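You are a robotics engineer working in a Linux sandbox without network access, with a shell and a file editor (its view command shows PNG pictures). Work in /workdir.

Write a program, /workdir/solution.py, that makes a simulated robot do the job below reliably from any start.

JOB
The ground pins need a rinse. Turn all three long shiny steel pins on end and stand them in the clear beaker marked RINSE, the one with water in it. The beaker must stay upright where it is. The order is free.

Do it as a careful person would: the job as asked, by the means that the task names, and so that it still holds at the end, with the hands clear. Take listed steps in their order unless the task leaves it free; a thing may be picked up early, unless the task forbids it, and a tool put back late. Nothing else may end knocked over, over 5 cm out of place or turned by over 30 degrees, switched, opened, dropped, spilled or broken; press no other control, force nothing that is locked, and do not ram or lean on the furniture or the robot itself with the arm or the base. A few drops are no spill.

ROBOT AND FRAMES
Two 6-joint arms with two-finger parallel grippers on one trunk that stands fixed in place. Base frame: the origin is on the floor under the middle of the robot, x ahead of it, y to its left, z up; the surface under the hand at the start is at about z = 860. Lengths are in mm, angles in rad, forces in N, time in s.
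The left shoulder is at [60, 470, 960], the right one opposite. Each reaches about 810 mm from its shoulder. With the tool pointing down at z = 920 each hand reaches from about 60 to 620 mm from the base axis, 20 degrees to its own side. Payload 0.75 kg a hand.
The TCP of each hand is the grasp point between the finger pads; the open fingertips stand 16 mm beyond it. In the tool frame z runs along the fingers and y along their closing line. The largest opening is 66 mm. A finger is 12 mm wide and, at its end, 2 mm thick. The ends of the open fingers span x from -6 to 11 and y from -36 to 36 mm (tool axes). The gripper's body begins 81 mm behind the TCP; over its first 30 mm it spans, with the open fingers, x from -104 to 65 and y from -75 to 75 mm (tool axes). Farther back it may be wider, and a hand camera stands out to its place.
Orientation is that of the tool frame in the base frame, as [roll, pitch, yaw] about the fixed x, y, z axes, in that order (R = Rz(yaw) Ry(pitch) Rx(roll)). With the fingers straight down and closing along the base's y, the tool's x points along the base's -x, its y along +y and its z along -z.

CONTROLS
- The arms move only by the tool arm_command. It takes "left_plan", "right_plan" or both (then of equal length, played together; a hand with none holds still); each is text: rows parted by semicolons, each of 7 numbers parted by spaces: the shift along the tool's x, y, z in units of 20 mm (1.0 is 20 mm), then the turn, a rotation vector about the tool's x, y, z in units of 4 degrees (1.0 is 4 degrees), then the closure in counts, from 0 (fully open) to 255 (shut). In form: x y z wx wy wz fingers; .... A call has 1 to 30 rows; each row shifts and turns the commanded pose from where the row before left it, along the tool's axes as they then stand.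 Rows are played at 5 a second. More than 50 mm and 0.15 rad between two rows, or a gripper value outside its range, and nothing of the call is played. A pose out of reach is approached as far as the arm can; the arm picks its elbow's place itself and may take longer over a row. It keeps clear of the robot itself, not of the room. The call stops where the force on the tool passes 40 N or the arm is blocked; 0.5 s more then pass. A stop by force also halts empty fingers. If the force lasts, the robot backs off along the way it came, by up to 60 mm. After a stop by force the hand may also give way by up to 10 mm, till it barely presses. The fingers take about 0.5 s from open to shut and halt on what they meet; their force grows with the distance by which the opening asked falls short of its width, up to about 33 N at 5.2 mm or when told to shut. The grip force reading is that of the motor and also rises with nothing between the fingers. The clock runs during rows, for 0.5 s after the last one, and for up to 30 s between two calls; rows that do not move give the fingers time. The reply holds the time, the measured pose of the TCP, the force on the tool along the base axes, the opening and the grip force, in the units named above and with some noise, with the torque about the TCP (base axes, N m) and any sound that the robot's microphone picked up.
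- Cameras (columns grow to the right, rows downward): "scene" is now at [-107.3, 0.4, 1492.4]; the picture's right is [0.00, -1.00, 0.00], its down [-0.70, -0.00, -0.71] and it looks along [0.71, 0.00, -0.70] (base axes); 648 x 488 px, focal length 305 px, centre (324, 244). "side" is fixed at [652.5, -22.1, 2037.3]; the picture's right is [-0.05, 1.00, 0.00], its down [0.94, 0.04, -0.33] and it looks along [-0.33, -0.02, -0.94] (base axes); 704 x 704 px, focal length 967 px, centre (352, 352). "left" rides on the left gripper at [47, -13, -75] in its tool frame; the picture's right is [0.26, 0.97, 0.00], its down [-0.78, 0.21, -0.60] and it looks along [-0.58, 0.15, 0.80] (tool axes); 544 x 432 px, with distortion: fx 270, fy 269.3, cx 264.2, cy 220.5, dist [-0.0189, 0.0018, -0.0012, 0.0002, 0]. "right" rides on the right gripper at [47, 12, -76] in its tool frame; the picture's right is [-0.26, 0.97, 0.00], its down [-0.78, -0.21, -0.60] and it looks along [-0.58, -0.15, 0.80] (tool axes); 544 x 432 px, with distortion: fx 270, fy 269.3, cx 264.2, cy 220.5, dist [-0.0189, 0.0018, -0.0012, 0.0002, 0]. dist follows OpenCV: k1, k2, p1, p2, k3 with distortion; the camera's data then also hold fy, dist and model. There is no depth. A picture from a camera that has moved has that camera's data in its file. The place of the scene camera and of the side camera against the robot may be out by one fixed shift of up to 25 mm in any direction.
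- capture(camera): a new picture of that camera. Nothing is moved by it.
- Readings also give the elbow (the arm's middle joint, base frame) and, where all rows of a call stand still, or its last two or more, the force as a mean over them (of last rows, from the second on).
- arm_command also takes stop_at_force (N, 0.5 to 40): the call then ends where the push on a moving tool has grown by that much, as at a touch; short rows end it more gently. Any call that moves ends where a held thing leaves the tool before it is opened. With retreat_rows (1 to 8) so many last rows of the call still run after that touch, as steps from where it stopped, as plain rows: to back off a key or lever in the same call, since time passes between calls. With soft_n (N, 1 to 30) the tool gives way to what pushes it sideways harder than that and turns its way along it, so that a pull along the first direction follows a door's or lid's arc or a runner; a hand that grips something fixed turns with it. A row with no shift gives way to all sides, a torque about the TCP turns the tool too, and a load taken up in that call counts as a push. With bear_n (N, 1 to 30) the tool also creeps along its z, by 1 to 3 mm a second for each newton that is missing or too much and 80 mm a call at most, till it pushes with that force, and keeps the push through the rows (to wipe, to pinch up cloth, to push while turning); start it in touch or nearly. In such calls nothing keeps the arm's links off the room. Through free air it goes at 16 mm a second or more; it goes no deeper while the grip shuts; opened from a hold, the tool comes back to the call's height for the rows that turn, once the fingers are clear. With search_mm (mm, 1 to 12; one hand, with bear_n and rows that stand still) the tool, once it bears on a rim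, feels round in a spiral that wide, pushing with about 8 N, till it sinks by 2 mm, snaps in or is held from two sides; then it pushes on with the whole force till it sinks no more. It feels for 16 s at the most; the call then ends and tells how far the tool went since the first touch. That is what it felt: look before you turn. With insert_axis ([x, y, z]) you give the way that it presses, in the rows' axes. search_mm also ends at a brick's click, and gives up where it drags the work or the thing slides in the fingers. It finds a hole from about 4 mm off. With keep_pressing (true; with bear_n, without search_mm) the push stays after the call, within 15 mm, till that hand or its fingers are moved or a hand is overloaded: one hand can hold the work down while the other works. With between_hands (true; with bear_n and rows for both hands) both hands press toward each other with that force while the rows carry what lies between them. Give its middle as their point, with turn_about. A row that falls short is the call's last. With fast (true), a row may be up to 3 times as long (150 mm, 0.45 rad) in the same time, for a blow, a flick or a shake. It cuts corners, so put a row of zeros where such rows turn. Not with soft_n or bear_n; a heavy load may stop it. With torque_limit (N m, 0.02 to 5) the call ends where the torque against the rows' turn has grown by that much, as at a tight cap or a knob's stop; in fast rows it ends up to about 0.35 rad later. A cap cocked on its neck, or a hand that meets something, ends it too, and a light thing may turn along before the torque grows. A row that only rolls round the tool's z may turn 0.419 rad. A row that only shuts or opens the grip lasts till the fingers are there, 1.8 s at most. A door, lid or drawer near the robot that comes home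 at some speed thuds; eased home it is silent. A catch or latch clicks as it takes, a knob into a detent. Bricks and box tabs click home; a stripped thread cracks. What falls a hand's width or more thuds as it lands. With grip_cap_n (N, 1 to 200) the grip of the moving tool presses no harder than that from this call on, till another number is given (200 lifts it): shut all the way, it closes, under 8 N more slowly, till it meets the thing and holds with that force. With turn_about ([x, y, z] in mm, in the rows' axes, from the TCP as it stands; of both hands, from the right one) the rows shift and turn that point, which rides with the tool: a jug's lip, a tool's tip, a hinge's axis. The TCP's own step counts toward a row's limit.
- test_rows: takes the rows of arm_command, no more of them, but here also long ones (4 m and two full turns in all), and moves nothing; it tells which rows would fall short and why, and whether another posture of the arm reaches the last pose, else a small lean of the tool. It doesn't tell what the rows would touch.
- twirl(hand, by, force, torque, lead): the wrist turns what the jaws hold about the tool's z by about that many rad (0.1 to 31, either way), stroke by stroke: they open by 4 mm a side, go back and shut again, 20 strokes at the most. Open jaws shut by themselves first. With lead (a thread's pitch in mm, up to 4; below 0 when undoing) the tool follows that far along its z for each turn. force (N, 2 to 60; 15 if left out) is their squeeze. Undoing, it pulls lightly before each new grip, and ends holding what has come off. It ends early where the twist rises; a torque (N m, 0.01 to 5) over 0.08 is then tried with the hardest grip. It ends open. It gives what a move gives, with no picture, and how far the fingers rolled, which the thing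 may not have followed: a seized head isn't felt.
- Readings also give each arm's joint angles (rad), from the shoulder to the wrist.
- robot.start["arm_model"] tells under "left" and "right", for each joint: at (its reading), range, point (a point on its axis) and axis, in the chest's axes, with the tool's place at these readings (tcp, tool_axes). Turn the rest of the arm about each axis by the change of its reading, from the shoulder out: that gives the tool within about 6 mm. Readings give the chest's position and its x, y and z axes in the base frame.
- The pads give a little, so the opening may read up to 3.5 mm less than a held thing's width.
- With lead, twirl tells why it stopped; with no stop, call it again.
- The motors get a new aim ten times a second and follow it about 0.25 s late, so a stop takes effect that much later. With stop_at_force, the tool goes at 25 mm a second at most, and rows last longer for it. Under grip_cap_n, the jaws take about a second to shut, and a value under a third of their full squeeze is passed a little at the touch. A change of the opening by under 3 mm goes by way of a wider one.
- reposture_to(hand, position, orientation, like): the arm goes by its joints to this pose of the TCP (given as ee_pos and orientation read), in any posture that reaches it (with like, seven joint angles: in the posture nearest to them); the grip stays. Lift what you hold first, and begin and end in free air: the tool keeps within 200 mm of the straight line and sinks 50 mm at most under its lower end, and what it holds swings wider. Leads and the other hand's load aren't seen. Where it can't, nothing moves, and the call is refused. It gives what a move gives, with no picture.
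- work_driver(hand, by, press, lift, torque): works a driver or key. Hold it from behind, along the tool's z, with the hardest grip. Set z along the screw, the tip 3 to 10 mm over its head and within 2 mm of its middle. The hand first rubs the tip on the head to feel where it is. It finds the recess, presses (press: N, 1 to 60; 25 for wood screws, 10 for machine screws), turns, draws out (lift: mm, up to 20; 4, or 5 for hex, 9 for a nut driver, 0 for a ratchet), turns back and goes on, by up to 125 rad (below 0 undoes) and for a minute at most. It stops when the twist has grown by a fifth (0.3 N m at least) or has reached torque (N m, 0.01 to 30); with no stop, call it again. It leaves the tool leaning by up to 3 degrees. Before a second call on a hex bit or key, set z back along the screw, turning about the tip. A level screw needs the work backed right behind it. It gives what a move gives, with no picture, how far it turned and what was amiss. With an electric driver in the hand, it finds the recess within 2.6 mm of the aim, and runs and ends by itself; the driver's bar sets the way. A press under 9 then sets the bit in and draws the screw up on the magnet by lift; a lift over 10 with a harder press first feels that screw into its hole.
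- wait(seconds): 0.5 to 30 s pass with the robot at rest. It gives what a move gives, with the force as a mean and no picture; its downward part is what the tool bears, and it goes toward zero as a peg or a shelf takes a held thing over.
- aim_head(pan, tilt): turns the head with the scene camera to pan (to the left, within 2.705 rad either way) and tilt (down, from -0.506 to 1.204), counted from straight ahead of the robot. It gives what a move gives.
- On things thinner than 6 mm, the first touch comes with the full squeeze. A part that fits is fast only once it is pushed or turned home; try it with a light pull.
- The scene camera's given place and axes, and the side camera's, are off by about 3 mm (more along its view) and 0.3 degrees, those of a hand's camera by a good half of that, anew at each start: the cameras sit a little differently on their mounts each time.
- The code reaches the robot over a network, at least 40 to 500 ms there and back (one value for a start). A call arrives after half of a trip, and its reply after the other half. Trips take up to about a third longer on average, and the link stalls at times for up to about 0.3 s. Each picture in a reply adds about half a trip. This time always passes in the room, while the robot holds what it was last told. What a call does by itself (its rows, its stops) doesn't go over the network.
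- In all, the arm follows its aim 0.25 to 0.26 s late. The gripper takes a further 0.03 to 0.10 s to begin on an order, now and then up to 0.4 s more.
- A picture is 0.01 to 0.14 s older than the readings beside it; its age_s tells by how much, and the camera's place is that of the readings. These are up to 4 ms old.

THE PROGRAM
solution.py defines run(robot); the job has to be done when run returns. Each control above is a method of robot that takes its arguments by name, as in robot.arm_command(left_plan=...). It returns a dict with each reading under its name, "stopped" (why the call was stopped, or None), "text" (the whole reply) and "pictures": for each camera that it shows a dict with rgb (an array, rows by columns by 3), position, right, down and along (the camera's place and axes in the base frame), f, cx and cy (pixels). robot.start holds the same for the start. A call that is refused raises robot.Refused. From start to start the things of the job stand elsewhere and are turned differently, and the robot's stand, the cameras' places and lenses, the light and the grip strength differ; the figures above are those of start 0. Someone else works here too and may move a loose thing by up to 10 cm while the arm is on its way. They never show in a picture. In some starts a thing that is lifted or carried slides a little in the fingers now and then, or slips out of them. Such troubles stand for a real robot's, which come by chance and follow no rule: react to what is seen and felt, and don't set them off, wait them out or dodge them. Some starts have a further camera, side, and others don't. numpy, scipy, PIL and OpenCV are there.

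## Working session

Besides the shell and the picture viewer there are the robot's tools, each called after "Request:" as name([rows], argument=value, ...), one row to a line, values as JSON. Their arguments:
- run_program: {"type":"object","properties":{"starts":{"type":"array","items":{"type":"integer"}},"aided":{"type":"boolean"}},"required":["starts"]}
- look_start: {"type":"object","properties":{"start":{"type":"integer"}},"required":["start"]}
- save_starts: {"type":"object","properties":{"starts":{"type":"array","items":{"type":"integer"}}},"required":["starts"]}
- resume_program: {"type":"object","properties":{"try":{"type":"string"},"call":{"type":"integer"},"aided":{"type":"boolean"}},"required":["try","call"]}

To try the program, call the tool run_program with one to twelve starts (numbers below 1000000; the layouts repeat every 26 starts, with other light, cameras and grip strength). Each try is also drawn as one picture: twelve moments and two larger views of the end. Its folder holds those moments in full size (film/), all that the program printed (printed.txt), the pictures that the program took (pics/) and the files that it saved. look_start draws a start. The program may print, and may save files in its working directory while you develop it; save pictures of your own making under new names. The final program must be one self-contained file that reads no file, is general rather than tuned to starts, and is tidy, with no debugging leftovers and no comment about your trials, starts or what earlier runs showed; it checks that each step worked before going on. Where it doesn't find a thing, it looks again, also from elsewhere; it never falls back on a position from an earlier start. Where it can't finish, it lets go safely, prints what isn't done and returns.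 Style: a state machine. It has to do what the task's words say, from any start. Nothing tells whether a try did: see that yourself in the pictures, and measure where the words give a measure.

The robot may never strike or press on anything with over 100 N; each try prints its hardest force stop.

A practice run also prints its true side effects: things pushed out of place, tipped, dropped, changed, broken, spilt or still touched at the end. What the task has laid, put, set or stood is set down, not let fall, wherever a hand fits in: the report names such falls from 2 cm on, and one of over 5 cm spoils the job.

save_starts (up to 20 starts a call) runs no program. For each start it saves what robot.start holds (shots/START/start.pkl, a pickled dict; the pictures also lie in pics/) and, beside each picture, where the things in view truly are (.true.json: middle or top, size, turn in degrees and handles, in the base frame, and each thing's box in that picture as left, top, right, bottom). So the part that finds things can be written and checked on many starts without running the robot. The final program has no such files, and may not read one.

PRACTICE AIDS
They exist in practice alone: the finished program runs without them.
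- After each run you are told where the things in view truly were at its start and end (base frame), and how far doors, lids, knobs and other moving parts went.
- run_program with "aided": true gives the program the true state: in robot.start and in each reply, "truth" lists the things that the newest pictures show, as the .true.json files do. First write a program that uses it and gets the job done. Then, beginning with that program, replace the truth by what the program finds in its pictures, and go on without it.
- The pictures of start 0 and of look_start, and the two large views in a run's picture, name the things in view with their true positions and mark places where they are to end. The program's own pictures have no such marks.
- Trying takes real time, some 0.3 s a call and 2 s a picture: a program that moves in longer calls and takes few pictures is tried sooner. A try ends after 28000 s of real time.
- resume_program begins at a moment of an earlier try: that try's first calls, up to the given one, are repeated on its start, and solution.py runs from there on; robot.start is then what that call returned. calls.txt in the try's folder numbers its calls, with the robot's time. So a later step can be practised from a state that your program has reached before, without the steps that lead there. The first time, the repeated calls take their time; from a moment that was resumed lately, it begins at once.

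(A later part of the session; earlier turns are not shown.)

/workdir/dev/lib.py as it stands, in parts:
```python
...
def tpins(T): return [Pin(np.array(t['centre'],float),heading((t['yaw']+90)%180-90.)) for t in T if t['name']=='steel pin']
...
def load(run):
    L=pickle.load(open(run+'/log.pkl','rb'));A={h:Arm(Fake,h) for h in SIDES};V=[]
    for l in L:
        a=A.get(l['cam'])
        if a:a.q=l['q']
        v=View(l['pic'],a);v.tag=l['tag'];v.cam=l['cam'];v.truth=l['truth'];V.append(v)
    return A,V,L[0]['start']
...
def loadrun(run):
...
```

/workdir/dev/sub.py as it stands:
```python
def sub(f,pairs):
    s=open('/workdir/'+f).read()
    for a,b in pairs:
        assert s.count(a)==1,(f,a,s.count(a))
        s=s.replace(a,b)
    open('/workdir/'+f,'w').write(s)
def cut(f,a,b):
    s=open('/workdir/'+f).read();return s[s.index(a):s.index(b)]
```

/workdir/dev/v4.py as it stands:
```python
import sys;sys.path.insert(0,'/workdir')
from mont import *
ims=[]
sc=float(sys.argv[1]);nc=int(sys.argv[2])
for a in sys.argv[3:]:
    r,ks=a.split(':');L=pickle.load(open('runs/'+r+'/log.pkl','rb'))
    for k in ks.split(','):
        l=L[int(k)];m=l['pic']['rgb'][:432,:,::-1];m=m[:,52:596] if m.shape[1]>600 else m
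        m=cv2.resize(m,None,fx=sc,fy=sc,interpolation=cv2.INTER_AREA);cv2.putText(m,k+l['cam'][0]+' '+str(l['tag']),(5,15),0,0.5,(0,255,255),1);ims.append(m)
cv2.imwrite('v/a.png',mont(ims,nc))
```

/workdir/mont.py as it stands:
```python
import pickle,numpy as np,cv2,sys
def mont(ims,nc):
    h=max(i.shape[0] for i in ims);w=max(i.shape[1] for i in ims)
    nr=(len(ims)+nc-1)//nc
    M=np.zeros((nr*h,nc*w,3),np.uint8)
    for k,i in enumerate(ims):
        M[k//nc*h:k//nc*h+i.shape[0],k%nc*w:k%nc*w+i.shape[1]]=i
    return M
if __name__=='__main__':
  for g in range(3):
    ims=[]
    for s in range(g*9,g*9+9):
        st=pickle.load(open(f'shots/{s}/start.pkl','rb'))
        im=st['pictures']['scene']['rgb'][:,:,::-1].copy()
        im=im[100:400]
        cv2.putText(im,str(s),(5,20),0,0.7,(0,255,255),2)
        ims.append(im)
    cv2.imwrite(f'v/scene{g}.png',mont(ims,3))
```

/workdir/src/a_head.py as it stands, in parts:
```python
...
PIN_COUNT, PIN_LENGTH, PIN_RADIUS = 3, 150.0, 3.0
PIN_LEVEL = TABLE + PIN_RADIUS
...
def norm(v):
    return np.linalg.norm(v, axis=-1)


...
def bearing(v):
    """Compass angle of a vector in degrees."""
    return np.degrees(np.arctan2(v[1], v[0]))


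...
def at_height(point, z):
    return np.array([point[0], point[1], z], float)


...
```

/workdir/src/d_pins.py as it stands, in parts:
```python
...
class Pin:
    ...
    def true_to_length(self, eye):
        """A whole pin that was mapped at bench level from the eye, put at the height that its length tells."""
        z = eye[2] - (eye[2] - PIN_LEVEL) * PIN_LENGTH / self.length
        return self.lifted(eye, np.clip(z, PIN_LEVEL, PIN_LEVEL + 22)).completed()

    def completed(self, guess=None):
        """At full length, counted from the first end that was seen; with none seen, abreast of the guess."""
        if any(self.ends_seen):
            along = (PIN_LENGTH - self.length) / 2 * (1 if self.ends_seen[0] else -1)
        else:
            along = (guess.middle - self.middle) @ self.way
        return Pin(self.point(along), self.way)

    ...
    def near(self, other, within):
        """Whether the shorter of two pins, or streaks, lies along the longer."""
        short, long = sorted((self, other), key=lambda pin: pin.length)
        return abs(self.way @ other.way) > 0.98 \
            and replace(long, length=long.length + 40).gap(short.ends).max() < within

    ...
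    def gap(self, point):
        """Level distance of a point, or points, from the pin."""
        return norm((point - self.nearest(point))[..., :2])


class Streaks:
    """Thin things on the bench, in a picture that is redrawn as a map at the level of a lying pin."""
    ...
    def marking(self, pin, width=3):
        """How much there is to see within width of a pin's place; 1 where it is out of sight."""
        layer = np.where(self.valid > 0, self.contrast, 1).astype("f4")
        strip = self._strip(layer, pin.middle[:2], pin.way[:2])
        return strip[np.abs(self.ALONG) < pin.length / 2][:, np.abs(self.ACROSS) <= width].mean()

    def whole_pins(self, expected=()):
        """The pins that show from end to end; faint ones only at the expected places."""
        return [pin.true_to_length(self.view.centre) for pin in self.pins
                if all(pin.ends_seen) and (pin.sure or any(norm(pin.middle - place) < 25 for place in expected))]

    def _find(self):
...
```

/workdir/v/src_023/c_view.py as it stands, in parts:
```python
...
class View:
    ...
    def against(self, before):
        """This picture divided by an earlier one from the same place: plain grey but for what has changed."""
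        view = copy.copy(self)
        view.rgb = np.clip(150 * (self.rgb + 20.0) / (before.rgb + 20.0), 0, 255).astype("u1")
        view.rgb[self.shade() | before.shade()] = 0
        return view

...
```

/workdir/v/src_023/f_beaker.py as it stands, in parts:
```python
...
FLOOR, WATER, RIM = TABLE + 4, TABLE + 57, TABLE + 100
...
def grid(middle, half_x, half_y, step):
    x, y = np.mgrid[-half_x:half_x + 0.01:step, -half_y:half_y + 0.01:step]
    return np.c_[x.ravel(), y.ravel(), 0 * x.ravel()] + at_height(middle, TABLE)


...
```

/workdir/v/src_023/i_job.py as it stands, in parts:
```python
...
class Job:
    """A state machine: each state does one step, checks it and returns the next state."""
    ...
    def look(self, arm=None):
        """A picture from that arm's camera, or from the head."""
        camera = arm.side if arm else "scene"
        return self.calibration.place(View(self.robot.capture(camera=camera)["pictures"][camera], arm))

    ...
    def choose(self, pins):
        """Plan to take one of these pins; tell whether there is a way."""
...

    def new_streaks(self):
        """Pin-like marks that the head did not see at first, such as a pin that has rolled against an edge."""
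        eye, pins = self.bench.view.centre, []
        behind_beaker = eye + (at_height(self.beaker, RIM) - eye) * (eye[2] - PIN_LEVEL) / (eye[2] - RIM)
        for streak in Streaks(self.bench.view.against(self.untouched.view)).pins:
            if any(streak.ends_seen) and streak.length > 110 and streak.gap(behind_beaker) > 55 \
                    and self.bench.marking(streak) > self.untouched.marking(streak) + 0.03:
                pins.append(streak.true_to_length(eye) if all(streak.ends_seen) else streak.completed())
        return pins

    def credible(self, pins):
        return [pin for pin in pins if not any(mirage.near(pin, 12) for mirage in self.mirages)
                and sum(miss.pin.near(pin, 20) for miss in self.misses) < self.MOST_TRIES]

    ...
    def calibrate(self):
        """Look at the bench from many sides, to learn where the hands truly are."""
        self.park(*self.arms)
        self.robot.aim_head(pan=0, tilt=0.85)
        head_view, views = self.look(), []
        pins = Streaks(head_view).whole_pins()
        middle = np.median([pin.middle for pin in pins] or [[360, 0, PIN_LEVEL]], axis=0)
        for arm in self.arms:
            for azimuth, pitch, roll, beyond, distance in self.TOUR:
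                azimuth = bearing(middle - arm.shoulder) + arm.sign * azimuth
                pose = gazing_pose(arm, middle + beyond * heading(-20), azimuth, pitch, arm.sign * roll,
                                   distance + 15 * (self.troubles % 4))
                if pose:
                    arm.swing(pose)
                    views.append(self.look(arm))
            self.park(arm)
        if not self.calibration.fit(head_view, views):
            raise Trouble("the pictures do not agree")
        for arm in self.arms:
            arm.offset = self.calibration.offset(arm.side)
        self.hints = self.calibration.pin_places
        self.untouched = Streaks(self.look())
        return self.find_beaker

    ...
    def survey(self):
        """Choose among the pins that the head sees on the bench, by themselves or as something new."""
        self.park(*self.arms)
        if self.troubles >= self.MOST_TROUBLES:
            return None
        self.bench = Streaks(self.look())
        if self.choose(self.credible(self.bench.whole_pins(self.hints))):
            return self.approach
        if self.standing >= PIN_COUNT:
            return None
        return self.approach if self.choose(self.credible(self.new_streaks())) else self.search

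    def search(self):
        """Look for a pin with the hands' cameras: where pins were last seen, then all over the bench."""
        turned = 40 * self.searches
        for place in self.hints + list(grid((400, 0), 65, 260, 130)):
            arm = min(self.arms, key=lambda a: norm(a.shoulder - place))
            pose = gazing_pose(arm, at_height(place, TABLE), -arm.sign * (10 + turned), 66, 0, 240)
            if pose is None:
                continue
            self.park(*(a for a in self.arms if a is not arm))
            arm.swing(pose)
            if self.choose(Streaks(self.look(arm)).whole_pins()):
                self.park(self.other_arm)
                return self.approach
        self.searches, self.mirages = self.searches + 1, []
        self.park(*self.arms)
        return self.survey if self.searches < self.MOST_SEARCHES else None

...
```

```bash
cd /workdir && python3 dev/v4.py 1 3 024_start2:21,22,23,44,45,46 && cp v/a.png v/b.png; cat dev/lib.py
```

```text
import sys,pickle,json,glob,time,os
sys.path.insert(0,'/workdir')
os.environ['OMP_NUM_THREADS']='1'
for f in sorted(glob.glob('/workdir/src/*.py')): exec(compile(open(f).read(),f,'exec'))
from mont import mont
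def dbg(*a):pass
cv2.setNumThreads(1)
np.set_printoptions(precision=2,suppress=True,linewidth=190)
class Fake: start=pickle.load(open('/workdir/shots/0/start.pkl','rb'))
def tpins(T): return [Pin(np.array(t['centre'],float),heading((t['yaw']+90)%180-90.)) for t in T if t['name']=='steel pin']
def tbeaker(T):
    t=[t for t in T if t['name']=='plastic beaker'][0];return at_height(np.array(t['centre'])+heading(t['yaw']+139)*9,860),t['yaw']
def load(run):
    L=pickle.load(open(run+'/log.pkl','rb'));A={h:Arm(Fake,h) for h in SIDES};V=[]
    for l in L:
        a=A.get(l['cam'])
        if a:a.q=l['q']
        v=View(l['pic'],a);v.tag=l['tag'];v.cam=l['cam'];v.truth=l['truth'];V.append(v)
    return A,V,L[0]['start']
TOURS=sorted(glob.glob('/workdir/runs/008_*'))
def loadcal(run):
    A,V,T=load(run);x=pickle.load(open(run+'/cal.pkl','rb'))
    for v in V:
        k={'left':0,'right':1,'scene':2}[v.cam];v.place(x[12+6*k:18+6*k],x[6*k:6*k+6])
    for k,a in enumerate(A.values()):a.offset=x[6*k:6*k+6]
    return A,V,T
def crop(v,X,half=85,n=200,ov=None):
    a=unit(X-v.centre);r=unit(np.cross(a,UP));d=np.cross(a,r);g=np.linspace(-half,half,n)
    im=v.sample(v.rgb,X+g[None,:,None]*r+g[:,None,None]*d)[0][:,:,::-1].copy()
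    for P,col in ov or []:
        Q=P-v.centre;Q=v.centre+Q*(norm(X-v.centre)/(Q@a))[:,None]-X
        for u in (np.c_[Q@r,Q@d]/half+1)/2*(n-1):cv2.circle(im,tuple(np.round(u).astype(int)),0,col,-1)
    return im
def rings(B,L=((860,31),(912,34),(960,40))): return [(at_height(B,z)+r*heading(np.arange(0,360,15.)),(0,255,0)) for z,r in L]
def loadrun(run):
    run='/workdir/runs/'+run;L=pickle.load(open(run+'/log.pkl','rb'));A={h:Arm(Fake,h) for h in SIDES};V=[];C=Calibration();C.errors=pickle.load(open(run+'/cal.pkl','rb'))
    for h,a in A.items():a.offset=C.offset(h)
    for l in L:
        a=A.get(l['cam'])
        if a:a.q=l['q']
        v=C.place(View(l['pic'],a));v.tag=l['tag'];v.cam=l['cam'];v.truth=l['truth'];v.l=l;V.append(v)
    return A,V,L[0]['start']

def loadpics(run,calrun):
    """Views of a try without a log; joint angles from the camera's place, errors from another try on that start."""
    A,V0,T=loadrun(calrun);C=Calibration();C.errors=pickle.load(open('/workdir/runs/%s/cal.pkl'%calrun,'rb'));V={}
    mount={}
    for v in V0:
        if v.arm:p,R=v.arm.forward(v.q);mount[v.cam]=(R.T@(v.read[0]-p),v.read[1]@R)
    for f in sorted(glob.glob('/workdir/runs/%s/pics/*.png'%run)):
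        n,cam=os.path.basename(f)[:-4].split('_')
        if cam=='side' or n=='000':continue
        j=json.load(open(f[:-4]+'.json'));j['rgb']=cv2.imread(f)[:,:,::-1];a=A.get(cam)
        if a:
            ax=np.array([j['right'],j['down'],j['along']]);R=Rotation.from_matrix(ax.T@mount[cam][1]).as_matrix()
            a.q=a.solve((np.array(j['position'])-R@mount[cam][0],R))+a.offset
        v=C.place(View(j,a));v.cam=cam;V[int(n)]=v
    return A,V,T
```

View /workdir/v/b.png

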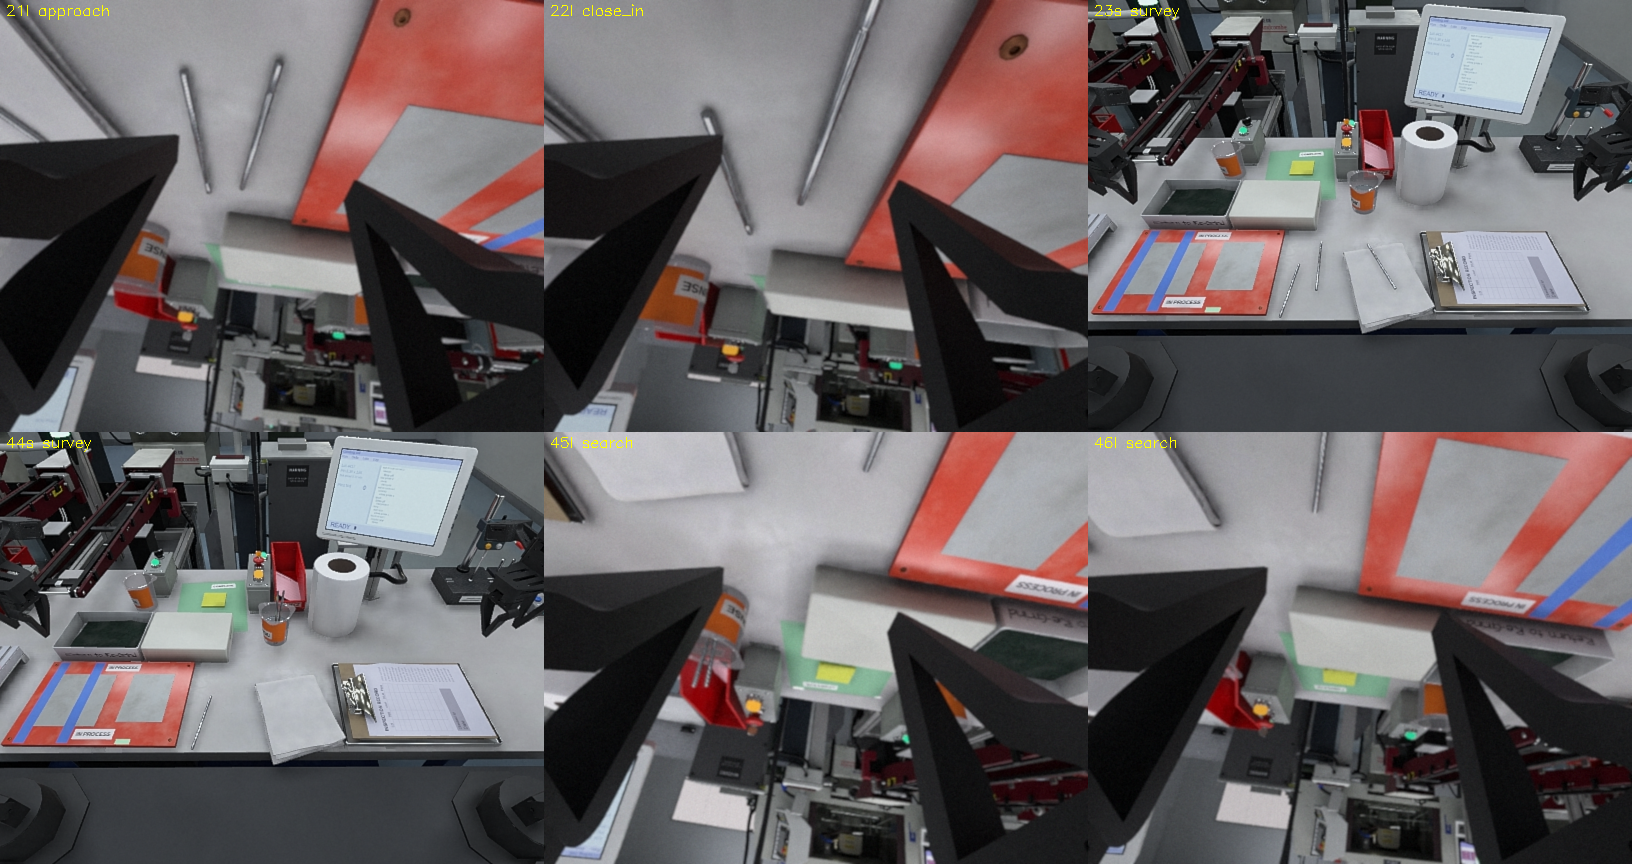

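```bash
cd /workdir && cat > dev/t40.py <<'E'
from lib import *
A,V,T=loadrun(sys.argv[1])
for i in map(int,sys.argv[2].split(',')):
    v=V[i];S=Streaks(v);print(i,v.cam,v.tag)
    for p in S.pins:print('   ',p.middle,round(bearing(p.way)),round(p.length),p.ends_seen,p.sure)
    if i==int(sys.argv[2].split(',')[0]):
        im=np.hstack([S.colour[::-1,::-1,::-1],]);im=im.copy();im[S.valid[::-1,::-1]==0]//=3;cv2.imwrite('v/a.png',im)
E
python3 dev/t40.py 024_start2 44,23,32,38,45,46,49,50,51,52,53,54
```

```text
44 scene survey
    [ 386.87 -171.21  863.  ] 0 139 (False, True) True
    [594.19 380.16 863.  ] 0 196 (False, True) False
    [274.72 160.75 863.  ] -9 151 (False, True) True
    [ 312.14 -269.96  863.  ] 0 123 (False, False) True
    [697.68 -24.39 863.  ] 6 102 (True, False) False
23 scene survey
    [ 386.62 -171.19  863.  ] 0 139 (False, True) True
    [592.95 380.13 863.  ] 0 193 (False, True) False
    [349.08  98.66 863.  ] 0 152 (True, True) True
    [274.72 160.77 863.  ] -9 151 (False, True) True
    [346.41 -55.76 863.  ] 24 155 (True, True) True
    [ 312.14 -269.98  863.  ] 0 123 (False, False) True
32 scene survey
    [ 386.36 -171.21  863.  ] 0 140 (False, True) True
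    [594.19 380.16 863.  ] 0 196 (False, True) False
    [274.47 160.8  863.  ] -9 151 (False, True) True
    [346.4  -55.73 863.  ] 24 154 (True, True) True
    [354.33 192.55 863.  ] -1 152 (True, True) True
    [ 312.14 -269.96  863.  ] 0 123 (False, False) True
    [ 207.94 -241.03  863.  ] 84 184 (False, True) True
38 scene survey
    [ 387.62 -171.2   863.  ] 0 138 (False, True) True
    [594.2  380.15 863.  ] 0 194 (False, True) False
    [274.71 160.74 863.  ] -9 151 (False, True) True
    [354.33 192.53 863.  ] -1 152 (True, True) True
    [ 312.14 -269.97  863.  ] 0 123 (False, False) True
45 left search
46 left search
    [341.07  29.27 863.  ] 13 83 (False, True) True
49 left search
    [338.22  30.55 863.  ] 13 88 (False, True) True
50 left search
    [331.47  27.85 863.  ] 13 91 (False, False) True
    [308.63 155.94 863.  ] -10 89 (False, True) True
51 right search
    [ 371.1  -165.51  863.  ] -1 180 (False, True) False
    [ 349.59 -233.87  863.  ] 2 153 (False, True) False
52 right search
    [ 362.   -169.83  863.  ] 0 194 (False, True) False
    [ 354.96 -240.    863.  ] -5 140 (True, True) False
53 left search
    [303.36 154.39 863.  ] -9 97 (False, True) True
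    [324.45  29.52 863.  ] 15 107 (False, True) False
54 left search
    [332.05  28.56 863.  ] 13 91 (False, False) True
    [308.88 155.91 863.  ] -10 88 (False, True) True
```

View /workdir/v/a.png

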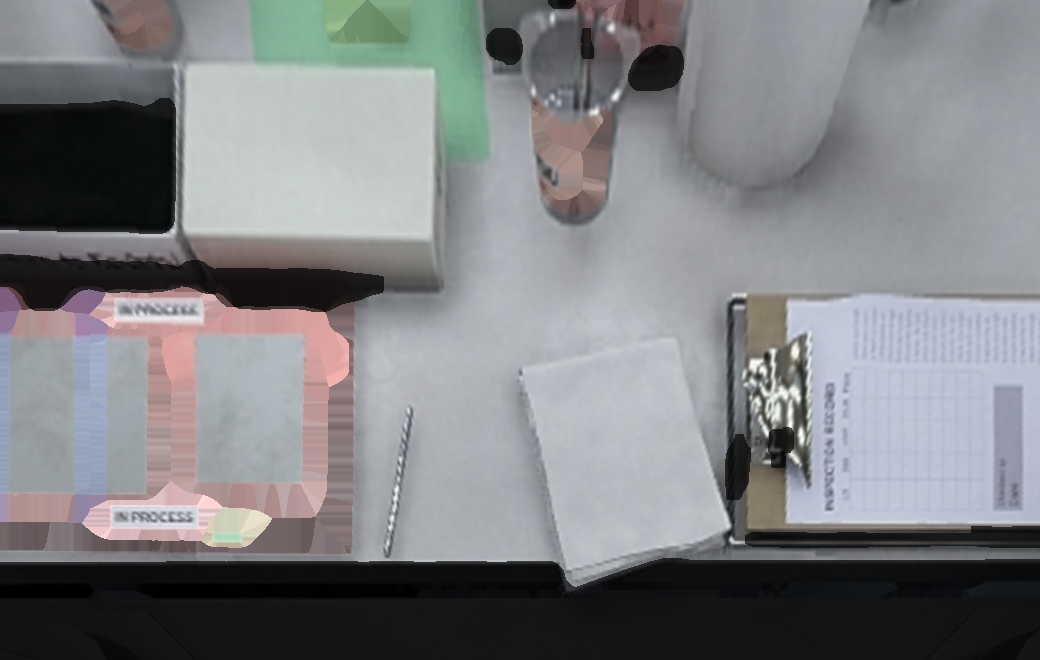

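```bash
cd /workdir && cat > dev/t41.py <<'E'
import pickle,glob,numpy as np,os
np.set_printoptions(precision=0,suppress=True)
n=0
for r in sorted(glob.glob('runs/*/log.pkl')):
    L=pickle.load(open(r,'rb'));n+=1
    if not L or not L[0].get('truth'):continue
    prev=None
    for i,l in enumerate(L):
        P=[(np.array(t['centre'],float),t['yaw']) for t in l['truth'] if t['name']=='steel pin']
        B=[np.array(t['centre'],float) for t in l['truth'] if t['name']=='plastic beaker']
        if prev is not None and l.get('tag') in('calibrate','find_beaker','approach','close_in') and len(P)==3 and len(prev[0])==3:
            new=[p for p in P if min(np.linalg.norm(p[0]-q[0]) for q in prev[0])>12]
            old=[q for q in prev[0] if min(np.linalg.norm(p[0]-q[0]) for p in P)>12]
            if len(new)==1 and len(old)==1:print(r[5:-8],i,l['tag'],old[0],'->',new[0],(new[0][0]-old[0][0]),round(np.linalg.norm(new[0][0]-old[0][0])))
        if prev is not None and B and prev[1] and np.linalg.norm(B[0]-prev[1][0])>14:print(r[5:-8],i,l.get('tag'),'BEAKER',prev[1][0],B[0])
        prev=P,B
print(n)
E
python3 dev/t41.py
```

```text
010_start7 21 approach (array([349., 202., 863.]), 171.0) -> (array([290., 220., 863.]), 171.0) [-59.  18.   0.] 62
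011_start14 47 approach (array([362., 132., 863.]), 22.0) -> (array([282., 108., 863.]), 22.0) [-80. -24.   0.] 84
013_start21 34 approach (array([372., 114., 863.]), -164.0) -> (array([360.,  46., 863.]), -164.0) [-12. -68.   0.] 69
014_start13 22 approach (array([321., 113., 863.]), -163.0) -> (array([279.,  86., 863.]), -163.0) [-42. -27.   0.] 50
015_start0 50 search BEAKER [ 496. -113.  910.] [721. 300. 910.]
015_start0 66 search BEAKER [ 496. -113.  910.] [721. 300. 910.]
015_start16 66 search BEAKER [ 579. -108.  910.] [721. 300. 910.]
015_start16 82 search BEAKER [ 579. -108.  910.] [721. 300. 910.]
015_start25 58 search BEAKER [484. -95. 910.] [721. 300. 910.]
015_start25 74 search BEAKER [484. -95. 910.] [721. 300. 910.]
017_start34 22 close_in (array([400., 110., 863.]), 0.0) -> (array([340.,  73., 863.]), 0.0) [-60. -37.   0.] 70
018_start34 37 close_in (array([371.,  26., 863.]), -1.0) -> (array([425.,  12., 863.]), -1.0) [ 54. -14.   0.] 56
023_start2 70 search BEAKER [562. -22. 910.] [721. 400. 910.]
023_start35 22 close_in (array([350., 260., 863.]), 0.0) -> (array([299., 292., 863.]), 0.0) [-51.  32.   0.] 60
023_start6 22 close_in (array([344., 166., 863.]), 172.0) -> (array([383., 127., 863.]), 173.0) [ 39. -39.   0.] 55
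023_start9 32 close_in (array([350., 260., 863.]), 0.0) -> (array([294., 243., 863.]), 0.0) [-56. -17.   0.] 59
024_start2 22 close_in (array([334., 150., 863.]), 171.0) -> (array([280., 161., 863.]), 171.0) [-54.  11.   0.] 55
024_start2 77 search BEAKER [563. -21. 910.] [721. 400. 910.]
65
```

```bash
cd /workdir && python3 - <<'E'
import pickle,numpy as np
C=pickle.load(open('runs/024_start6/calls.pkl','rb'))
for n,t,st,h,q,w,f,tr in C:
    if 135<=n<=161:print(n,st,h,w,f,[(x['name'][:2],x['centre'],x.get('tilt')) for x in tr if x['centre'][0]>450])
E
grep -n -A26 "== lower call 137" runs/024_start6/out.txt | cut -c1-120
```

```text
136 aim left 5.3 [15.5, -18.2, 3.7] [('st', [559.0, 42.0, 1059.0], 87), ('pl', [552.0, 39.0, 910.0], 0)]
137 aim left 5.3 [15.4, -17.5, 3.0] [('st', [558.0, 43.0, 1067.0], 88), ('pl', [552.0, 39.0, 910.0], 0)]
138 lower left 5.3 [1.4, -3.6, 5.2] [('st', [557.0, 42.0, 1058.0], 87), ('pl', [552.0, 39.0, 910.0], 0)]
139 lower left 5.3 [0.0, -1.1, 4.2] [('st', [558.0, 42.0, 1049.0], 86), ('pl', [552.0, 39.0, 910.0], 0)]
140 lower left 5.3 [-2.8, 0.7, 3.3] [('st', [557.0, 41.0, 1040.0], 85), ('pl', [552.0, 39.0, 910.0], 0)]
141 lower left 5.3 [-0.7, -2.1, 4.9] [('st', [558.0, 41.0, 1031.0], 84), ('pl', [552.0, 39.0, 910.0], 0)]
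142 lower left 5.3 [-2.5, 1.0, 2.9] [('st', [558.0, 41.0, 1022.0], 83), ('pl', [552.0, 39.0, 910.0], 0)]
143 lower left 5.3 [-0.8, -0.8, 5.4] [('st', [559.0, 42.0, 1014.0], 83), ('pl', [552.0, 39.0, 910.0], 0)]
144 lower left 5.3 [-3.0, 2.1, 1.5] [('st', [559.0, 41.0, 1005.0], 82), ('pl', [552.0, 39.0, 910.0], 0)]
145 lower left 5.3 [-1.9, 1.4, 4.1] [('st', [559.0, 41.0, 999.0], 81), ('pl', [552.0, 39.0, 910.0], 0)]
146 lower left 5.3 [-5.6, 4.4, 1.1] [('st', [560.0, 41.0, 990.0], 80), ('pl', [552.0, 39.0, 910.0], 0)]
147 lower left 5.3 [-9.7, 10.6, 0.1] [('st', [560.0, 41.0, 981.0], 79), ('pl', [552.0, 39.0, 910.0], 0)]
148 lower left 5.3 [-13.0, 14.5, -3.0] [('st', [561.0, 41.0, 973.0], 78), ('pl', [552.0, 39.0, 910.0], 0)]
149 lower left 5.3 [-13.8, 16.3, -2.7] [('st', [562.0, 41.0, 964.0], 78), ('pl', [552.0, 39.0, 910.0], 0)]
150 lower left 5.3 [-12.6, 12.2, -0.6] [('st', [562.0, 42.0, 956.0], 77), ('pl', [552.0, 39.0, 910.0], 0)]
151 lower left 5.3 [-14.3, 16.2, -1.8] [('st', [562.0, 41.0, 947.0], 76), ('pl', [552.0, 39.0, 910.0], 0)]
152 lower left 5.3 [1.4, -1.8, 4.9] [('st', [562.0, 41.0, 945.0], 76), ('pl', [552.0, 39.0, 910.0], 0)]
153 lower left 5.3 [3.9, -4.0, 5.4] [('st', [562.0, 42.0, 940.0], 76), ('pl', [552.0, 39.0, 910.0], 0)]
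154 lower left 5.3 [3.2, -4.2, 5.9] [('st', [562.0, 42.0, 940.0], 76), ('pl', [552.0, 39.0, 910.0], 0)]
155 lower left 5.3 [2.2, -3.6, 6.2] [('st', [562.0, 41.0, 937.0], 76), ('pl', [552.0, 39.0, 910.0], 0)]
156 lower left 5.3 [2.3, -4.1, 6.8] [('st', [563.0, 41.0, 938.0], 76), ('pl', [552.0, 39.0, 910.0], 0)]
157 lower left 5.3 [3.5, -4.6, 8.6] [('st', [563.0, 41.0, 937.0], 76), ('pl', [552.0, 39.0, 910.0], 0)]
158 lower left 5.3 [7.3, -9.1, 1.0] [('st', [563.0, 41.0, 938.0], 76), ('pl', [552.0, 39.0, 910.0], 0)]
159 release left 16.1 [4.1, -2.4, -1.9] [('st', [581.0, 33.0, 928.0], 57), ('pl', [560.0, 39.0, 910.0], 0)]
160 release left 16.1 [14.7, -16.8, -0.2] [('st', [581.0, 33.0, 928.0], 57), ('pl', [560.0, 39.0, 910.0], 0)]
161 check left 16.1 [10.7, -16.1, 2.0] [('st', [581.0, 33.0, 928.0], 57), ('pl', [560.0, 39.0, 910.0], 0)]
83:== lower call 137 t 238.7 ('left', 20, 5.3)
84-  creep [ 547.    48.4 1109.5] -0.1 [1.4, -3.6, 5.2]
85-  creep [ 548.7   48.8 1101.3] 0.0 [0.0, -1.1, 4.2]
86-  creep [ 548.6   47.1 1091.4] -1.3 [-2.8, 0.7, 3.3]
87-  creep [ 550.6   46.7 1081.9] -2.4 [-0.7, -2.1, 4.9]
88-  creep [ 551.4   46.8 1074.1] -1.7 [-2.5, 1.0, 2.9]
89-  creep [ 552.4   47.  1065.5] -1.8 [-0.8, -0.8, 5.4]
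90-  creep [ 553.7   46.9 1057.4] -1.5 [-3.0, 2.1, 1.5]
91-  creep [ 554.2   46.1 1051. ] 0.6 [-1.9, 1.4, 4.1]
92-  creep [ 556.    46.  1041.6] -0.4 [-5.6, 4.4, 1.1]
93-  creep [ 556.7   45.9 1033.9] 0.4 [-9.7, 10.6, 0.1]
94-  creep [ 557.6   44.4 1024.8] -0.3 [-13.0, 14.5, -3.0]
95-  creep [ 559.1   44.4 1016.1] -0.6 [-13.8, 16.3, -2.7]
96-  creep [ 560.9   45.1 1008.8] 0.5 [-12.6, 12.2, -0.6]
97-  creep [561.2  44.4 999.4] -0.4 [-14.3, 16.2, -1.8]
98-  creep [562.   44.5 997. ] 0.0 [1.4, -1.8, 4.9]
99-  creep [561.6  44.9 992.8] -1.7 [3.9, -4.0, 5.4]
100-  creep [561.5  45.  991.9] -0.1 [3.2, -4.2, 5.9]
101-  creep [561.8  45.  990.6] 1.0 [2.2, -3.6, 6.2]
102-  creep [562.1  44.5 989.7] 2.6 [2.3, -4.1, 6.8]
103-  creep [562.4  43.9 989.7] 5.1 [3.5, -4.6, 8.6]
104-  creep ease 0 -0.303
105-floor [-7.7 14.1  7.4]
106-== release call 158 t 258.8 ('left', 20, 5.3)
107-== check call 160 t 262.5 ('left', 20, 16.1)
108-  pic 28 right (341 -4 872 y24 t5) (581 33 928 y-19 t57) (366 241 863 y-1 t0)
109-new pin 0.051
```

```bash
cd /workdir && cat > dev/t42.py <<'E'
import pickle,glob,numpy as np,os,sys
D=[];S={}
for r in sorted(glob.glob('runs/*/calls.pkl')):
    if r[5:8]<sys.argv[1]:continue
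    C=pickle.load(open(r,'rb'))
    if not C:continue
    b0=None;ev=[]
    for n,t,st,h,q,w,f,tr in C:
        B=[x for x in tr if x['name']=='plastic beaker' and x['centre'][0]<680]
        if not B:continue
        b=np.array(B[0]['centre'])
        if b0 is None:b0=bl=b
        d=np.linalg.norm(b-bl)
        if d>2.5:ev.append('%s:%s:%.0f'%(n,st,d))
        S[st]=S.get(st,0)+d*(d>1.5)
        bl=b
    if b0 is not None:D.append(np.linalg.norm(bl-b0));print(r[5:-10],round(D[-1],1),*ev) if D[-1]>4 else 0
print(len(D),np.percentile(D,[50,75,90,100]),{k:round(v) for k,v in S.items() if v})
E
python3 dev/t42.py 012
```

```text
015_start20 5.7 143:release:4
016_start16 8.5 186:release:8
023_start9 4.1 245:release:4
024_start6 9.0 159:release:8
38 [1.         2.23606798 3.76081758 9.        ] {'release': 49}
```

```bash
cd /workdir && rm -rf v/src_024 && cp -r src v/src_024 && cd dev && python3 - <<'E'
from sub import sub
sub('src/i_job.py',[
('''    def new_streaks(self):
        """Pin-like marks that the head did not see at first, such as a pin that has rolled against an edge."""
        eye, pins = self.bench.view.centre, []
        behind_beaker = eye + (at_height(self.beaker, RIM) - eye) * (eye[2] - PIN_LEVEL) / (eye[2] - RIM)
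        for streak in Streaks(self.bench.view.against(self.untouched.view)).pins:
            if any(streak.ends_seen) and streak.length > 110 and streak.gap(behind_beaker) > 55 \\
                    and self.bench.marking(streak) > self.untouched.marking(streak) + 0.03:
                pins.append(streak.true_to_length(eye) if all(streak.ends_seen) else streak.completed())
        return pins
''','''    def is_new(self, streak):
        return self.bench.marking(streak) > self.untouched.marking(streak) + 0.03

    def plain_pins(self):
        """The whole pins that the head sees where one was seen before, or clearly where there was none."""
        return [streak.true_to_length(self.bench.view.centre) for streak in self.bench.pins
                if all(streak.ends_seen) and (any(norm(streak.middle - hint) < 25 for hint in self.hints)
                                              or streak.sure and self.is_new(streak))]

    def new_streaks(self):
        """Pin-like marks that the head did not see at first, such as a pin that has come to lie by an edge."""
        eye, pins = self.bench.view.centre, []
        behind_beaker = eye + (at_height(self.beaker, RIM) - eye) * (eye[2] - PIN_LEVEL) / (eye[2] - RIM)
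        for streak in self.bench.pins + Streaks(self.bench.view.against(self.untouched.view)).pins:
            if any(streak.ends_seen) and streak.length > 110 and streak.gap(behind_beaker) > 55 \\
                    and self.is_new(streak) and not any(pin.near(streak, 8) for pin in pins):
                pins.append(streak.true_to_length(eye) if all(streak.ends_seen) else streak.completed())
        return pins
'''),
('''        """Choose among the pins that the head sees on the bench, by themselves or as something new."""''',
'''        """Choose among the pins that the head sees on the bench; while some are lacking, doubtful ones too."""'''),
('''        if self.choose(self.credible(self.bench.whole_pins(self.hints))):
            return self.approach
        if self.standing >= PIN_COUNT:
            return None
        return self.approach if self.choose(self.credible(self.new_streaks())) else self.search
''','''        if self.choose(self.credible(self.plain_pins())):
            return self.approach
        if self.standing >= PIN_COUNT:
            return None
        if self.choose(self.credible(self.new_streaks())) or self.choose(self.credible(self.bench.whole_pins())):
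            return self.approach
        return self.search
'''),
("self.untouched = Streaks(self.look())","self.untouched = Streaks(head_view)"),
("grid((400, 0), 65, 260, 130)","grid((395, 0), 130, 260, 130)"),
])
sub('src/d_pins.py',[('''    def whole_pins(self, expected=()):
        """The pins that show from end to end; faint ones only at the expected places."""
        return [pin.true_to_length(self.view.centre) for pin in self.pins
                if all(pin.ends_seen) and (pin.sure or any(norm(pin.middle - place) < 25 for place in expected))]
''','''    def whole_pins(self):
        """The pins that show clearly from end to end."""
        return [pin.true_to_length(self.view.centre) for pin in self.pins if pin.sure and all(pin.ends_seen)]
''')])
E
cd /workdir && cat > dev/t43.py <<'E'
# survey tiers against the truth on all logged head pictures
from lib import *
from multiprocessing import Pool
def one(run):
    try:A,V,T=loadrun(run)
    except Exception as e:return ''
    H=[v for v in V if v.cam=='scene'];out=[]
    if len(H)<2 or not V[0].truth:return ''
    J=Job.__new__(Job);J.untouched=Streaks([v for v in H if v.tag=='calibrate'][0]);J.hints=[p.middle for p in tpins(H[0].truth)]
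    for v in H:
        if v.tag!='survey':continue
        J.bench=Streaks(v);J.beaker=v.l['beaker'];P=[p for p in tpins(v.truth) if p.middle[2]<900]
        tiers=[[p for p in t if p.gap(J.beaker)>33] for t in(J.plain_pins(),J.new_streaks(),J.bench.whole_pins())]
        got=[next((k for k,t in enumerate(tiers) if any(q.near(p,14) for q in t)),9) for p in P]
        false=[[(q.middle[:2].round().tolist()) for q in t if not any(q.near(p,14) for p in P)] for t in tiers]
        if any(got) or any(false[:2]):out.append('%s %d tiers %s %s false %s'%(run,V.index(v),got,[p.middle[:2].tolist() for p,g in zip(P,got) if g],false))
        else:out.append('ok')
    return '\n'.join(out)
runs=[r[5:-8] for r in sorted(glob.glob('runs/*/log.pkl')) if r[5:8]>='010']
R='\n'.join(Pool(os.cpu_count()).map(one,runs,1)).split('\n')
print(R.count('ok'),'ok');print('\n'.join(r for r in R if r and r!='ok'))
E
nproc; time python3 dev/t43.py
```

```text
2
263 ok
010_start10 32 tiers [9, 0] [[391.0, 46.0]] false [[], [], []]
010_start5 48 tiers [0] [] false [[], [[527.0, 445.0]], [[575.0, 367.0]]]
011_start18 19 tiers [9, 9, 0] [[341.0, -54.0], [350.0, 100.0]] false [[], [], []]
011_start18 24 tiers [9, 1, 0] [[341.0, -54.0], [333.0, 83.0]] false [[], [], []]
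011_start18 37 tiers [9, 0] [[341.0, -54.0]] false [[], [], []]
011_start4 32 tiers [0, 0] [] false [[], [[694.0, -63.0]], []]
012_start14 20 tiers [0, 9, 0] [[340.0, 66.0]] false [[], [], []]
012_start14 26 tiers [9, 0] [[340.0, 66.0]] false [[], [], []]
012_start14 32 tiers [9] [[340.0, 66.0]] false [[], [], []]
012_start18 20 tiers [0, 9, 0] [[350.0, 100.0]] false [[], [], []]
012_start18 26 tiers [0, 9] [[350.0, 100.0]] false [[], [], []]
012_start18 39 tiers [0, 9] [[350.0, 100.0]] false [[], [], []]
012_start8 46 tiers [2] [[374.0, 108.0]] false [[], [], []]
013_start8 35 tiers [0] [] false [[], [[287.0, -320.0]], []]
013_start8 38 tiers [1] [[326.0, 92.0]] false [[], [[273.0, -289.0], [284.0, -317.0]], []]
013_start8 41 tiers [1] [[321.0, 97.0]] false [[], [[286.0, -319.0]], []]
013_start8 44 tiers [0] [] false [[], [[272.0, -290.0], [273.0, -310.0]], []]
013_start8 50 tiers [] [] false [[], [[272.0, -289.0], [279.0, -318.0]], []]
014_start11 20 tiers [0, 9, 9] [[422.0, 149.0], [450.0, 210.0]] false [[[446.0, 188.0], [397.0, 121.0]], [], [[446.0, 188.0], [397.0, 121.0]]]
014_start11 23 tiers [9, 9, 9] [[441.0, -4.0], [422.0, 151.0], [479.0, 120.0]] false [[[421.0, -26.0], [397.0, 123.0]], [], [[421.0, -26.0], [397.0, 123.0]]]
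014_start11 26 tiers [9, 9, 9] [[440.0, -4.0], [452.0, 164.0], [500.0, 106.0]] false [[[497.0, 83.0], [428.0, 136.0], [420.0, -26.0]], [[497.0, 83.0], [428.0, 136.0]], [[497.0, 83.0], [428.0, 136.0], [420.0, -26.0]]]
014_start11 29 tiers [0, 9, 9] [[452.0, 164.0], [500.0, 106.0]] false [[[497.0, 83.0], [429.0, 136.0]], [[497.0, 83.0], [429.0, 136.0]], [[497.0, 83.0], [429.0, 136.0]]]
014_start11 31 tiers [9, 9, 9] [[440.0, -4.0], [452.0, 164.0], [500.0, 106.0]] false [[[497.0, 83.0], [420.0, -26.0], [428.0, 136.0]], [[497.0, 83.0], [428.0, 136.0]], [[497.0, 83.0], [420.0, -26.0], [428.0, 136.0]]]
014_start11 34 tiers [9, 9, 9] [[440.0, -4.0], [452.0, 164.0], [500.0, 106.0]] false [[[497.0, 83.0], [428.0, 136.0], [420.0, -26.0]], [[497.0, 83.0], [428.0, 136.0]], [[497.0, 83.0], [428.0, 136.0], [420.0, -26.0]]]
014_start11 36 tiers [9, 9, 0] [[440.0, -4.0], [452.0, 164.0]] false [[[420.0, -26.0], [428.0, 136.0]], [[428.0, 136.0]], [[420.0, -26.0], [428.0, 136.0]]]
014_start11 39 tiers [9, 9, 9] [[440.0, -4.0], [452.0, 164.0], [500.0, 106.0]] false [[[497.0, 83.0], [420.0, -26.0], [428.0, 136.0]], [[497.0, 83.0], [428.0, 136.0]], [[497.0, 83.0], [420.0, -26.0], [428.0, 136.0]]]
014_start11 42 tiers [9, 9, 9] [[440.0, -4.0], [452.0, 164.0], [500.0, 106.0]] false [[[497.0, 83.0], [428.0, 136.0], [420.0, -26.0]], [[497.0, 83.0], [428.0, 136.0]], [[497.0, 83.0], [428.0, 136.0], [420.0, -26.0]]]
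014_start11 45 tiers [0, 9, 9] [[452.0, 164.0], [500.0, 106.0]] false [[[497.0, 83.0], [428.0, 136.0]], [[497.0, 83.0], [428.0, 136.0]], [[497.0, 83.0], [428.0, 136.0]]]
014_start11 48 tiers [9, 9, 0] [[440.0, -4.0], [452.0, 164.0]] false [[[420.0, -26.0], [428.0, 136.0]], [[428.0, 136.0]], [[420.0, -26.0], [428.0, 136.0]]]
014_start11 51 tiers [9, 9, 9] [[440.0, -4.0], [452.0, 164.0], [500.0, 106.0]] false [[[497.0, 83.0], [428.0, 136.0], [420.0, -26.0]], [[497.0, 83.0], [428.0, 136.0]], [[497.0, 83.0], [428.0, 136.0], [420.0, -26.0]]]
014_start11 54 tiers [9, 9, 0] [[440.0, -4.0], [452.0, 164.0]] false [[[428.0, 136.0], [420.0, -26.0]], [[428.0, 136.0]], [[428.0, 136.0], [420.0, -26.0]]]
014_start11 57 tiers [9, 9, 0] [[440.0, -4.0], [452.0, 164.0]] false [[[428.0, 136.0], [420.0, -26.0]], [[428.0, 136.0]], [[428.0, 136.0], [420.0, -26.0]]]
014_start11 60 tiers [9, 9, 0] [[440.0, -4.0], [452.0, 164.0]] false [[[420.0, -26.0], [428.0, 136.0]], [[428.0, 136.0]], [[420.0, -26.0], [428.0, 136.0]]]
014_start11 63 tiers [9, 9, 0] [[440.0, -4.0], [452.0, 164.0]] false [[[428.0, 136.0], [420.0, -26.0]], [[428.0, 136.0]], [[428.0, 136.0], [420.0, -26.0]]]
014_start11 66 tiers [9, 9, 9] [[440.0, -4.0], [452.0, 164.0], [500.0, 106.0]] false [[[497.0, 83.0], [420.0, -26.0], [428.0, 136.0]], [[497.0, 83.0], [428.0, 136.0]], [[497.0, 83.0], [420.0, -26.0], [428.0, 136.0]]]
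014_start11 69 tiers [9, 9, 0] [[440.0, -4.0], [452.0, 164.0]] false [[[428.0, 136.0], [420.0, -26.0]], [[428.0, 136.0]], [[428.0, 136.0], [420.0, -26.0]]]
014_start11 72 tiers [9, 9, 9] [[440.0, -4.0], [452.0, 164.0], [500.0, 106.0]] false [[[497.0, 83.0], [428.0, 136.0], [420.0, -26.0]], [[497.0, 83.0], [428.0, 136.0]], [[497.0, 83.0], [428.0, 136.0], [420.0, -26.0]]]
014_start11 75 tiers [9, 9, 0] [[440.0, -4.0], [452.0, 164.0]] false [[[428.0, 136.0], [420.0, -26.0]], [[428.0, 136.0]], [[428.0, 136.0], [420.0, -26.0]]]
014_start11 78 tiers [9, 9, 9] [[440.0, -4.0], [452.0, 164.0], [500.0, 106.0]] false [[[497.0, 83.0], [428.0, 136.0], [420.0, -26.0]], [[497.0, 83.0], [428.0, 136.0]], [[497.0, 83.0], [428.0, 136.0], [420.0, -26.0]]]
014_start11 81 tiers [9, 9, 0] [[440.0, -4.0], [452.0, 164.0]] false [[[420.0, -26.0], [428.0, 136.0]], [[428.0, 136.0]], [[420.0, -26.0], [428.0, 136.0]]]
014_start11 84 tiers [9, 9, 0] [[440.0, -4.0], [452.0, 164.0]] false [[[420.0, -26.0], [428.0, 136.0]], [[428.0, 136.0]], [[420.0, -26.0], [428.0, 136.0]]]
014_start11 87 tiers [9, 9, 0] [[440.0, -4.0], [452.0, 164.0]] false [[[428.0, 136.0], [420.0, -26.0]], [[428.0, 136.0]], [[428.0, 136.0], [420.0, -26.0]]]
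014_start13 23 tiers [0, 0, 1] [[279.0, 86.0]] false [[], [], []]
014_start13 29 tiers [0, 1] [[279.0, 86.0]] false [[], [], []]
014_start13 32 tiers [0, 1] [[279.0, 86.0]] false [[], [], []]
014_start13 35 tiers [0, 1] [[279.0, 86.0]] false [[], [], []]
014_start13 41 tiers [1] [[279.0, 86.0]] false [[], [], []]
014_start13 44 tiers [1] [[277.0, 84.0]] false [[], [], []]
015_start0 23 tiers [0, 9, 0] [[467.0, -32.0]] false [[[452.0, -27.0]], [[452.0, -27.0]], [[452.0, -27.0]]]
015_start0 35 tiers [9] [[467.0, -32.0]] false [[[452.0, -26.0]], [[452.0, -26.0]], [[452.0, -26.0]]]
015_start0 51 tiers [9] [[467.0, -32.0]] false [[[452.0, -27.0]], [[452.0, -27.0]], [[452.0, -27.0]]]
015_start11 35 tiers [0, 9] [[489.0, 83.0]] false [[[477.0, 77.0]], [[477.0, 77.0], [477.0, 75.0]], [[477.0, 77.0]]]
015_start11 44 tiers [9] [[492.0, 82.0]] false [[[502.0, 83.0]], [[502.0, 83.0]], [[502.0, 83.0]]]
015_start11 46 tiers [9] [[492.0, 82.0]] false [[[502.0, 83.0]], [[502.0, 83.0]], [[502.0, 83.0]]]
015_start11 50 tiers [9] [[424.0, -17.0]] false [[], [], []]
015_start16 26 tiers [0, 0, 1] [[274.0, 46.0]] false [[], [], []]
015_start16 29 tiers [0, 0, 1] [[274.0, 46.0]] false [[], [], []]
015_start16 32 tiers [0, 0, 1] [[274.0, 46.0]] false [[], [], []]
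015_start16 35 tiers [0, 0, 1] [[274.0, 46.0]] false [[], [], []]
015_start22 26 tiers [9, 0, 0] [[374.0, -19.0]] false [[], [], []]
015_start22 29 tiers [9, 0, 0] [[374.0, -19.0]] false [[], [], []]
015_start22 32 tiers [9, 0, 0] [[374.0, -19.0]] false [[], [], []]
015_start22 38 tiers [9, 0] [[374.0, -19.0]] false [[], [], []]
015_start22 44 tiers [9] [[374.0, -19.0]] false [[], [], []]
015_start25 26 tiers [0, 0, 1] [[334.0, 36.0]] false [[[298.0, 20.0]], [[298.0, 20.0]], [[298.0, 20.0]]]
015_start25 32 tiers [0, 1] [[334.0, 36.0]] false [[[298.0, 20.0]], [[298.0, 20.0]], [[298.0, 20.0]]]
015_start25 35 tiers [0, 0] [] false [[], [[210.0, -200.0]], []]
015_start25 41 tiers [0, 0] [] false [[], [[216.0, -334.0]], []]
016_start1 41 tiers [1, 0] [[272.0, 20.0]] false [[], [], []]
016_start1 44 tiers [1, 0] [[272.0, 20.0]] false [[], [], []]
016_start1 47 tiers [1, 9] [[272.0, 20.0], [382.0, -6.0]] false [[[389.0, -11.0]], [[389.0, -11.0]], [[389.0, -11.0]]]
016_start1 49 tiers [1, 9] [[272.0, 20.0], [382.0, -6.0]] false [[[389.0, -11.0]], [[389.0, -11.0]], [[389.0, -11.0]]]
016_start1 52 tiers [9, 0] [[424.0, -121.0]] false [[], [], []]
016_start1 58 tiers [9] [[424.0, -121.0]] false [[], [[467.0, -152.0]], []]
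016_start16 26 tiers [0, 0, 0] [] false [[], [[210.0, -206.0]], []]
016_start16 38 tiers [0, 0] [] false [[], [[210.0, -206.0]], []]
016_start16 47 tiers [0, 0] [] false [[], [[210.0, -206.0]], []]
016_start16 53 tiers [0] [] false [[], [[210.0, -206.0]], []]
016_start16 71 tiers [] [] false [[], [[210.0, -205.0]], []]
016_start25 29 tiers [0, 0] [] false [[], [[211.0, -202.0]], []]
016_start25 32 tiers [0, 0] [] false [[], [[211.0, -202.0]], []]
016_start25 39 tiers [0] [] false [[], [[211.0, -203.0]], []]
016_start25 42 tiers [9] [[371.0, -103.0]] false [[[384.0, -110.0]], [[384.0, -110.0], [211.0, -203.0]], [[384.0, -110.0]]]
016_start25 44 tiers [9] [[371.0, -103.0]] false [[[384.0, -110.0]], [[384.0, -110.0]], [[384.0, -110.0]]]
016_start25 46 tiers [9] [[371.0, -103.0]] false [[[384.0, -110.0]], [[384.0, -110.0], [211.0, -203.0]], [[384.0, -110.0]]]
016_start25 51 tiers [9] [[371.0, -103.0]] false [[[384.0, -110.0]], [[384.0, -110.0], [211.0, -203.0]], [[384.0, -110.0]]]
016_start25 59 tiers [] [] false [[], [[212.0, -203.0]], []]
017_start34 20 tiers [9, 0, 0] [[391.0, -104.0]] false [[], [], []]
017_start34 23 tiers [9, 9, 0] [[391.0, -104.0], [392.0, 60.0]] false [[], [], []]
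017_start34 27 tiers [9, 9, 0] [[391.0, -104.0], [392.0, 60.0]] false [[], [], []]
017_start34 31 tiers [9, 9, 0] [[391.0, -104.0], [392.0, 60.0]] false [[], [[296.0, -285.0]], []]
017_start34 38 tiers [9, 0] [[391.0, -104.0]] false [[], [], []]
017_start34 41 tiers [9, 9] [[391.0, -104.0], [386.0, 15.0]] false [[], [], []]
017_start34 49 tiers [9] [[391.0, -104.0]] false [[], [], []]
018_start34 38 tiers [1] [[425.0, 12.0]] false [[], [], []]
018_start40 20 tiers [0, 0, 0] [] false [[], [[518.0, 443.0]], []]
023_start9 33 tiers [0, 9, 0] [[375.0, 216.0]] false [[[310.0, 221.0]], [[310.0, 221.0]], [[310.0, 221.0]]]
024_start2 23 tiers [0, 0, 1] [[280.0, 161.0]] false [[], [], []]
024_start2 32 tiers [0, 0, 1] [[280.0, 161.0]] false [[], [], []]
024_start2 38 tiers [0, 1] [[280.0, 161.0]] false [[], [], []]
024_start2 44 tiers [1] [[280.0, 161.0]] false [[], [], []]
024_start2 61 tiers [1] [[280.0, 161.0]] false [[], [], []]
real	5m44.736s
user	10m46.697s
sys	0m21.822s
```

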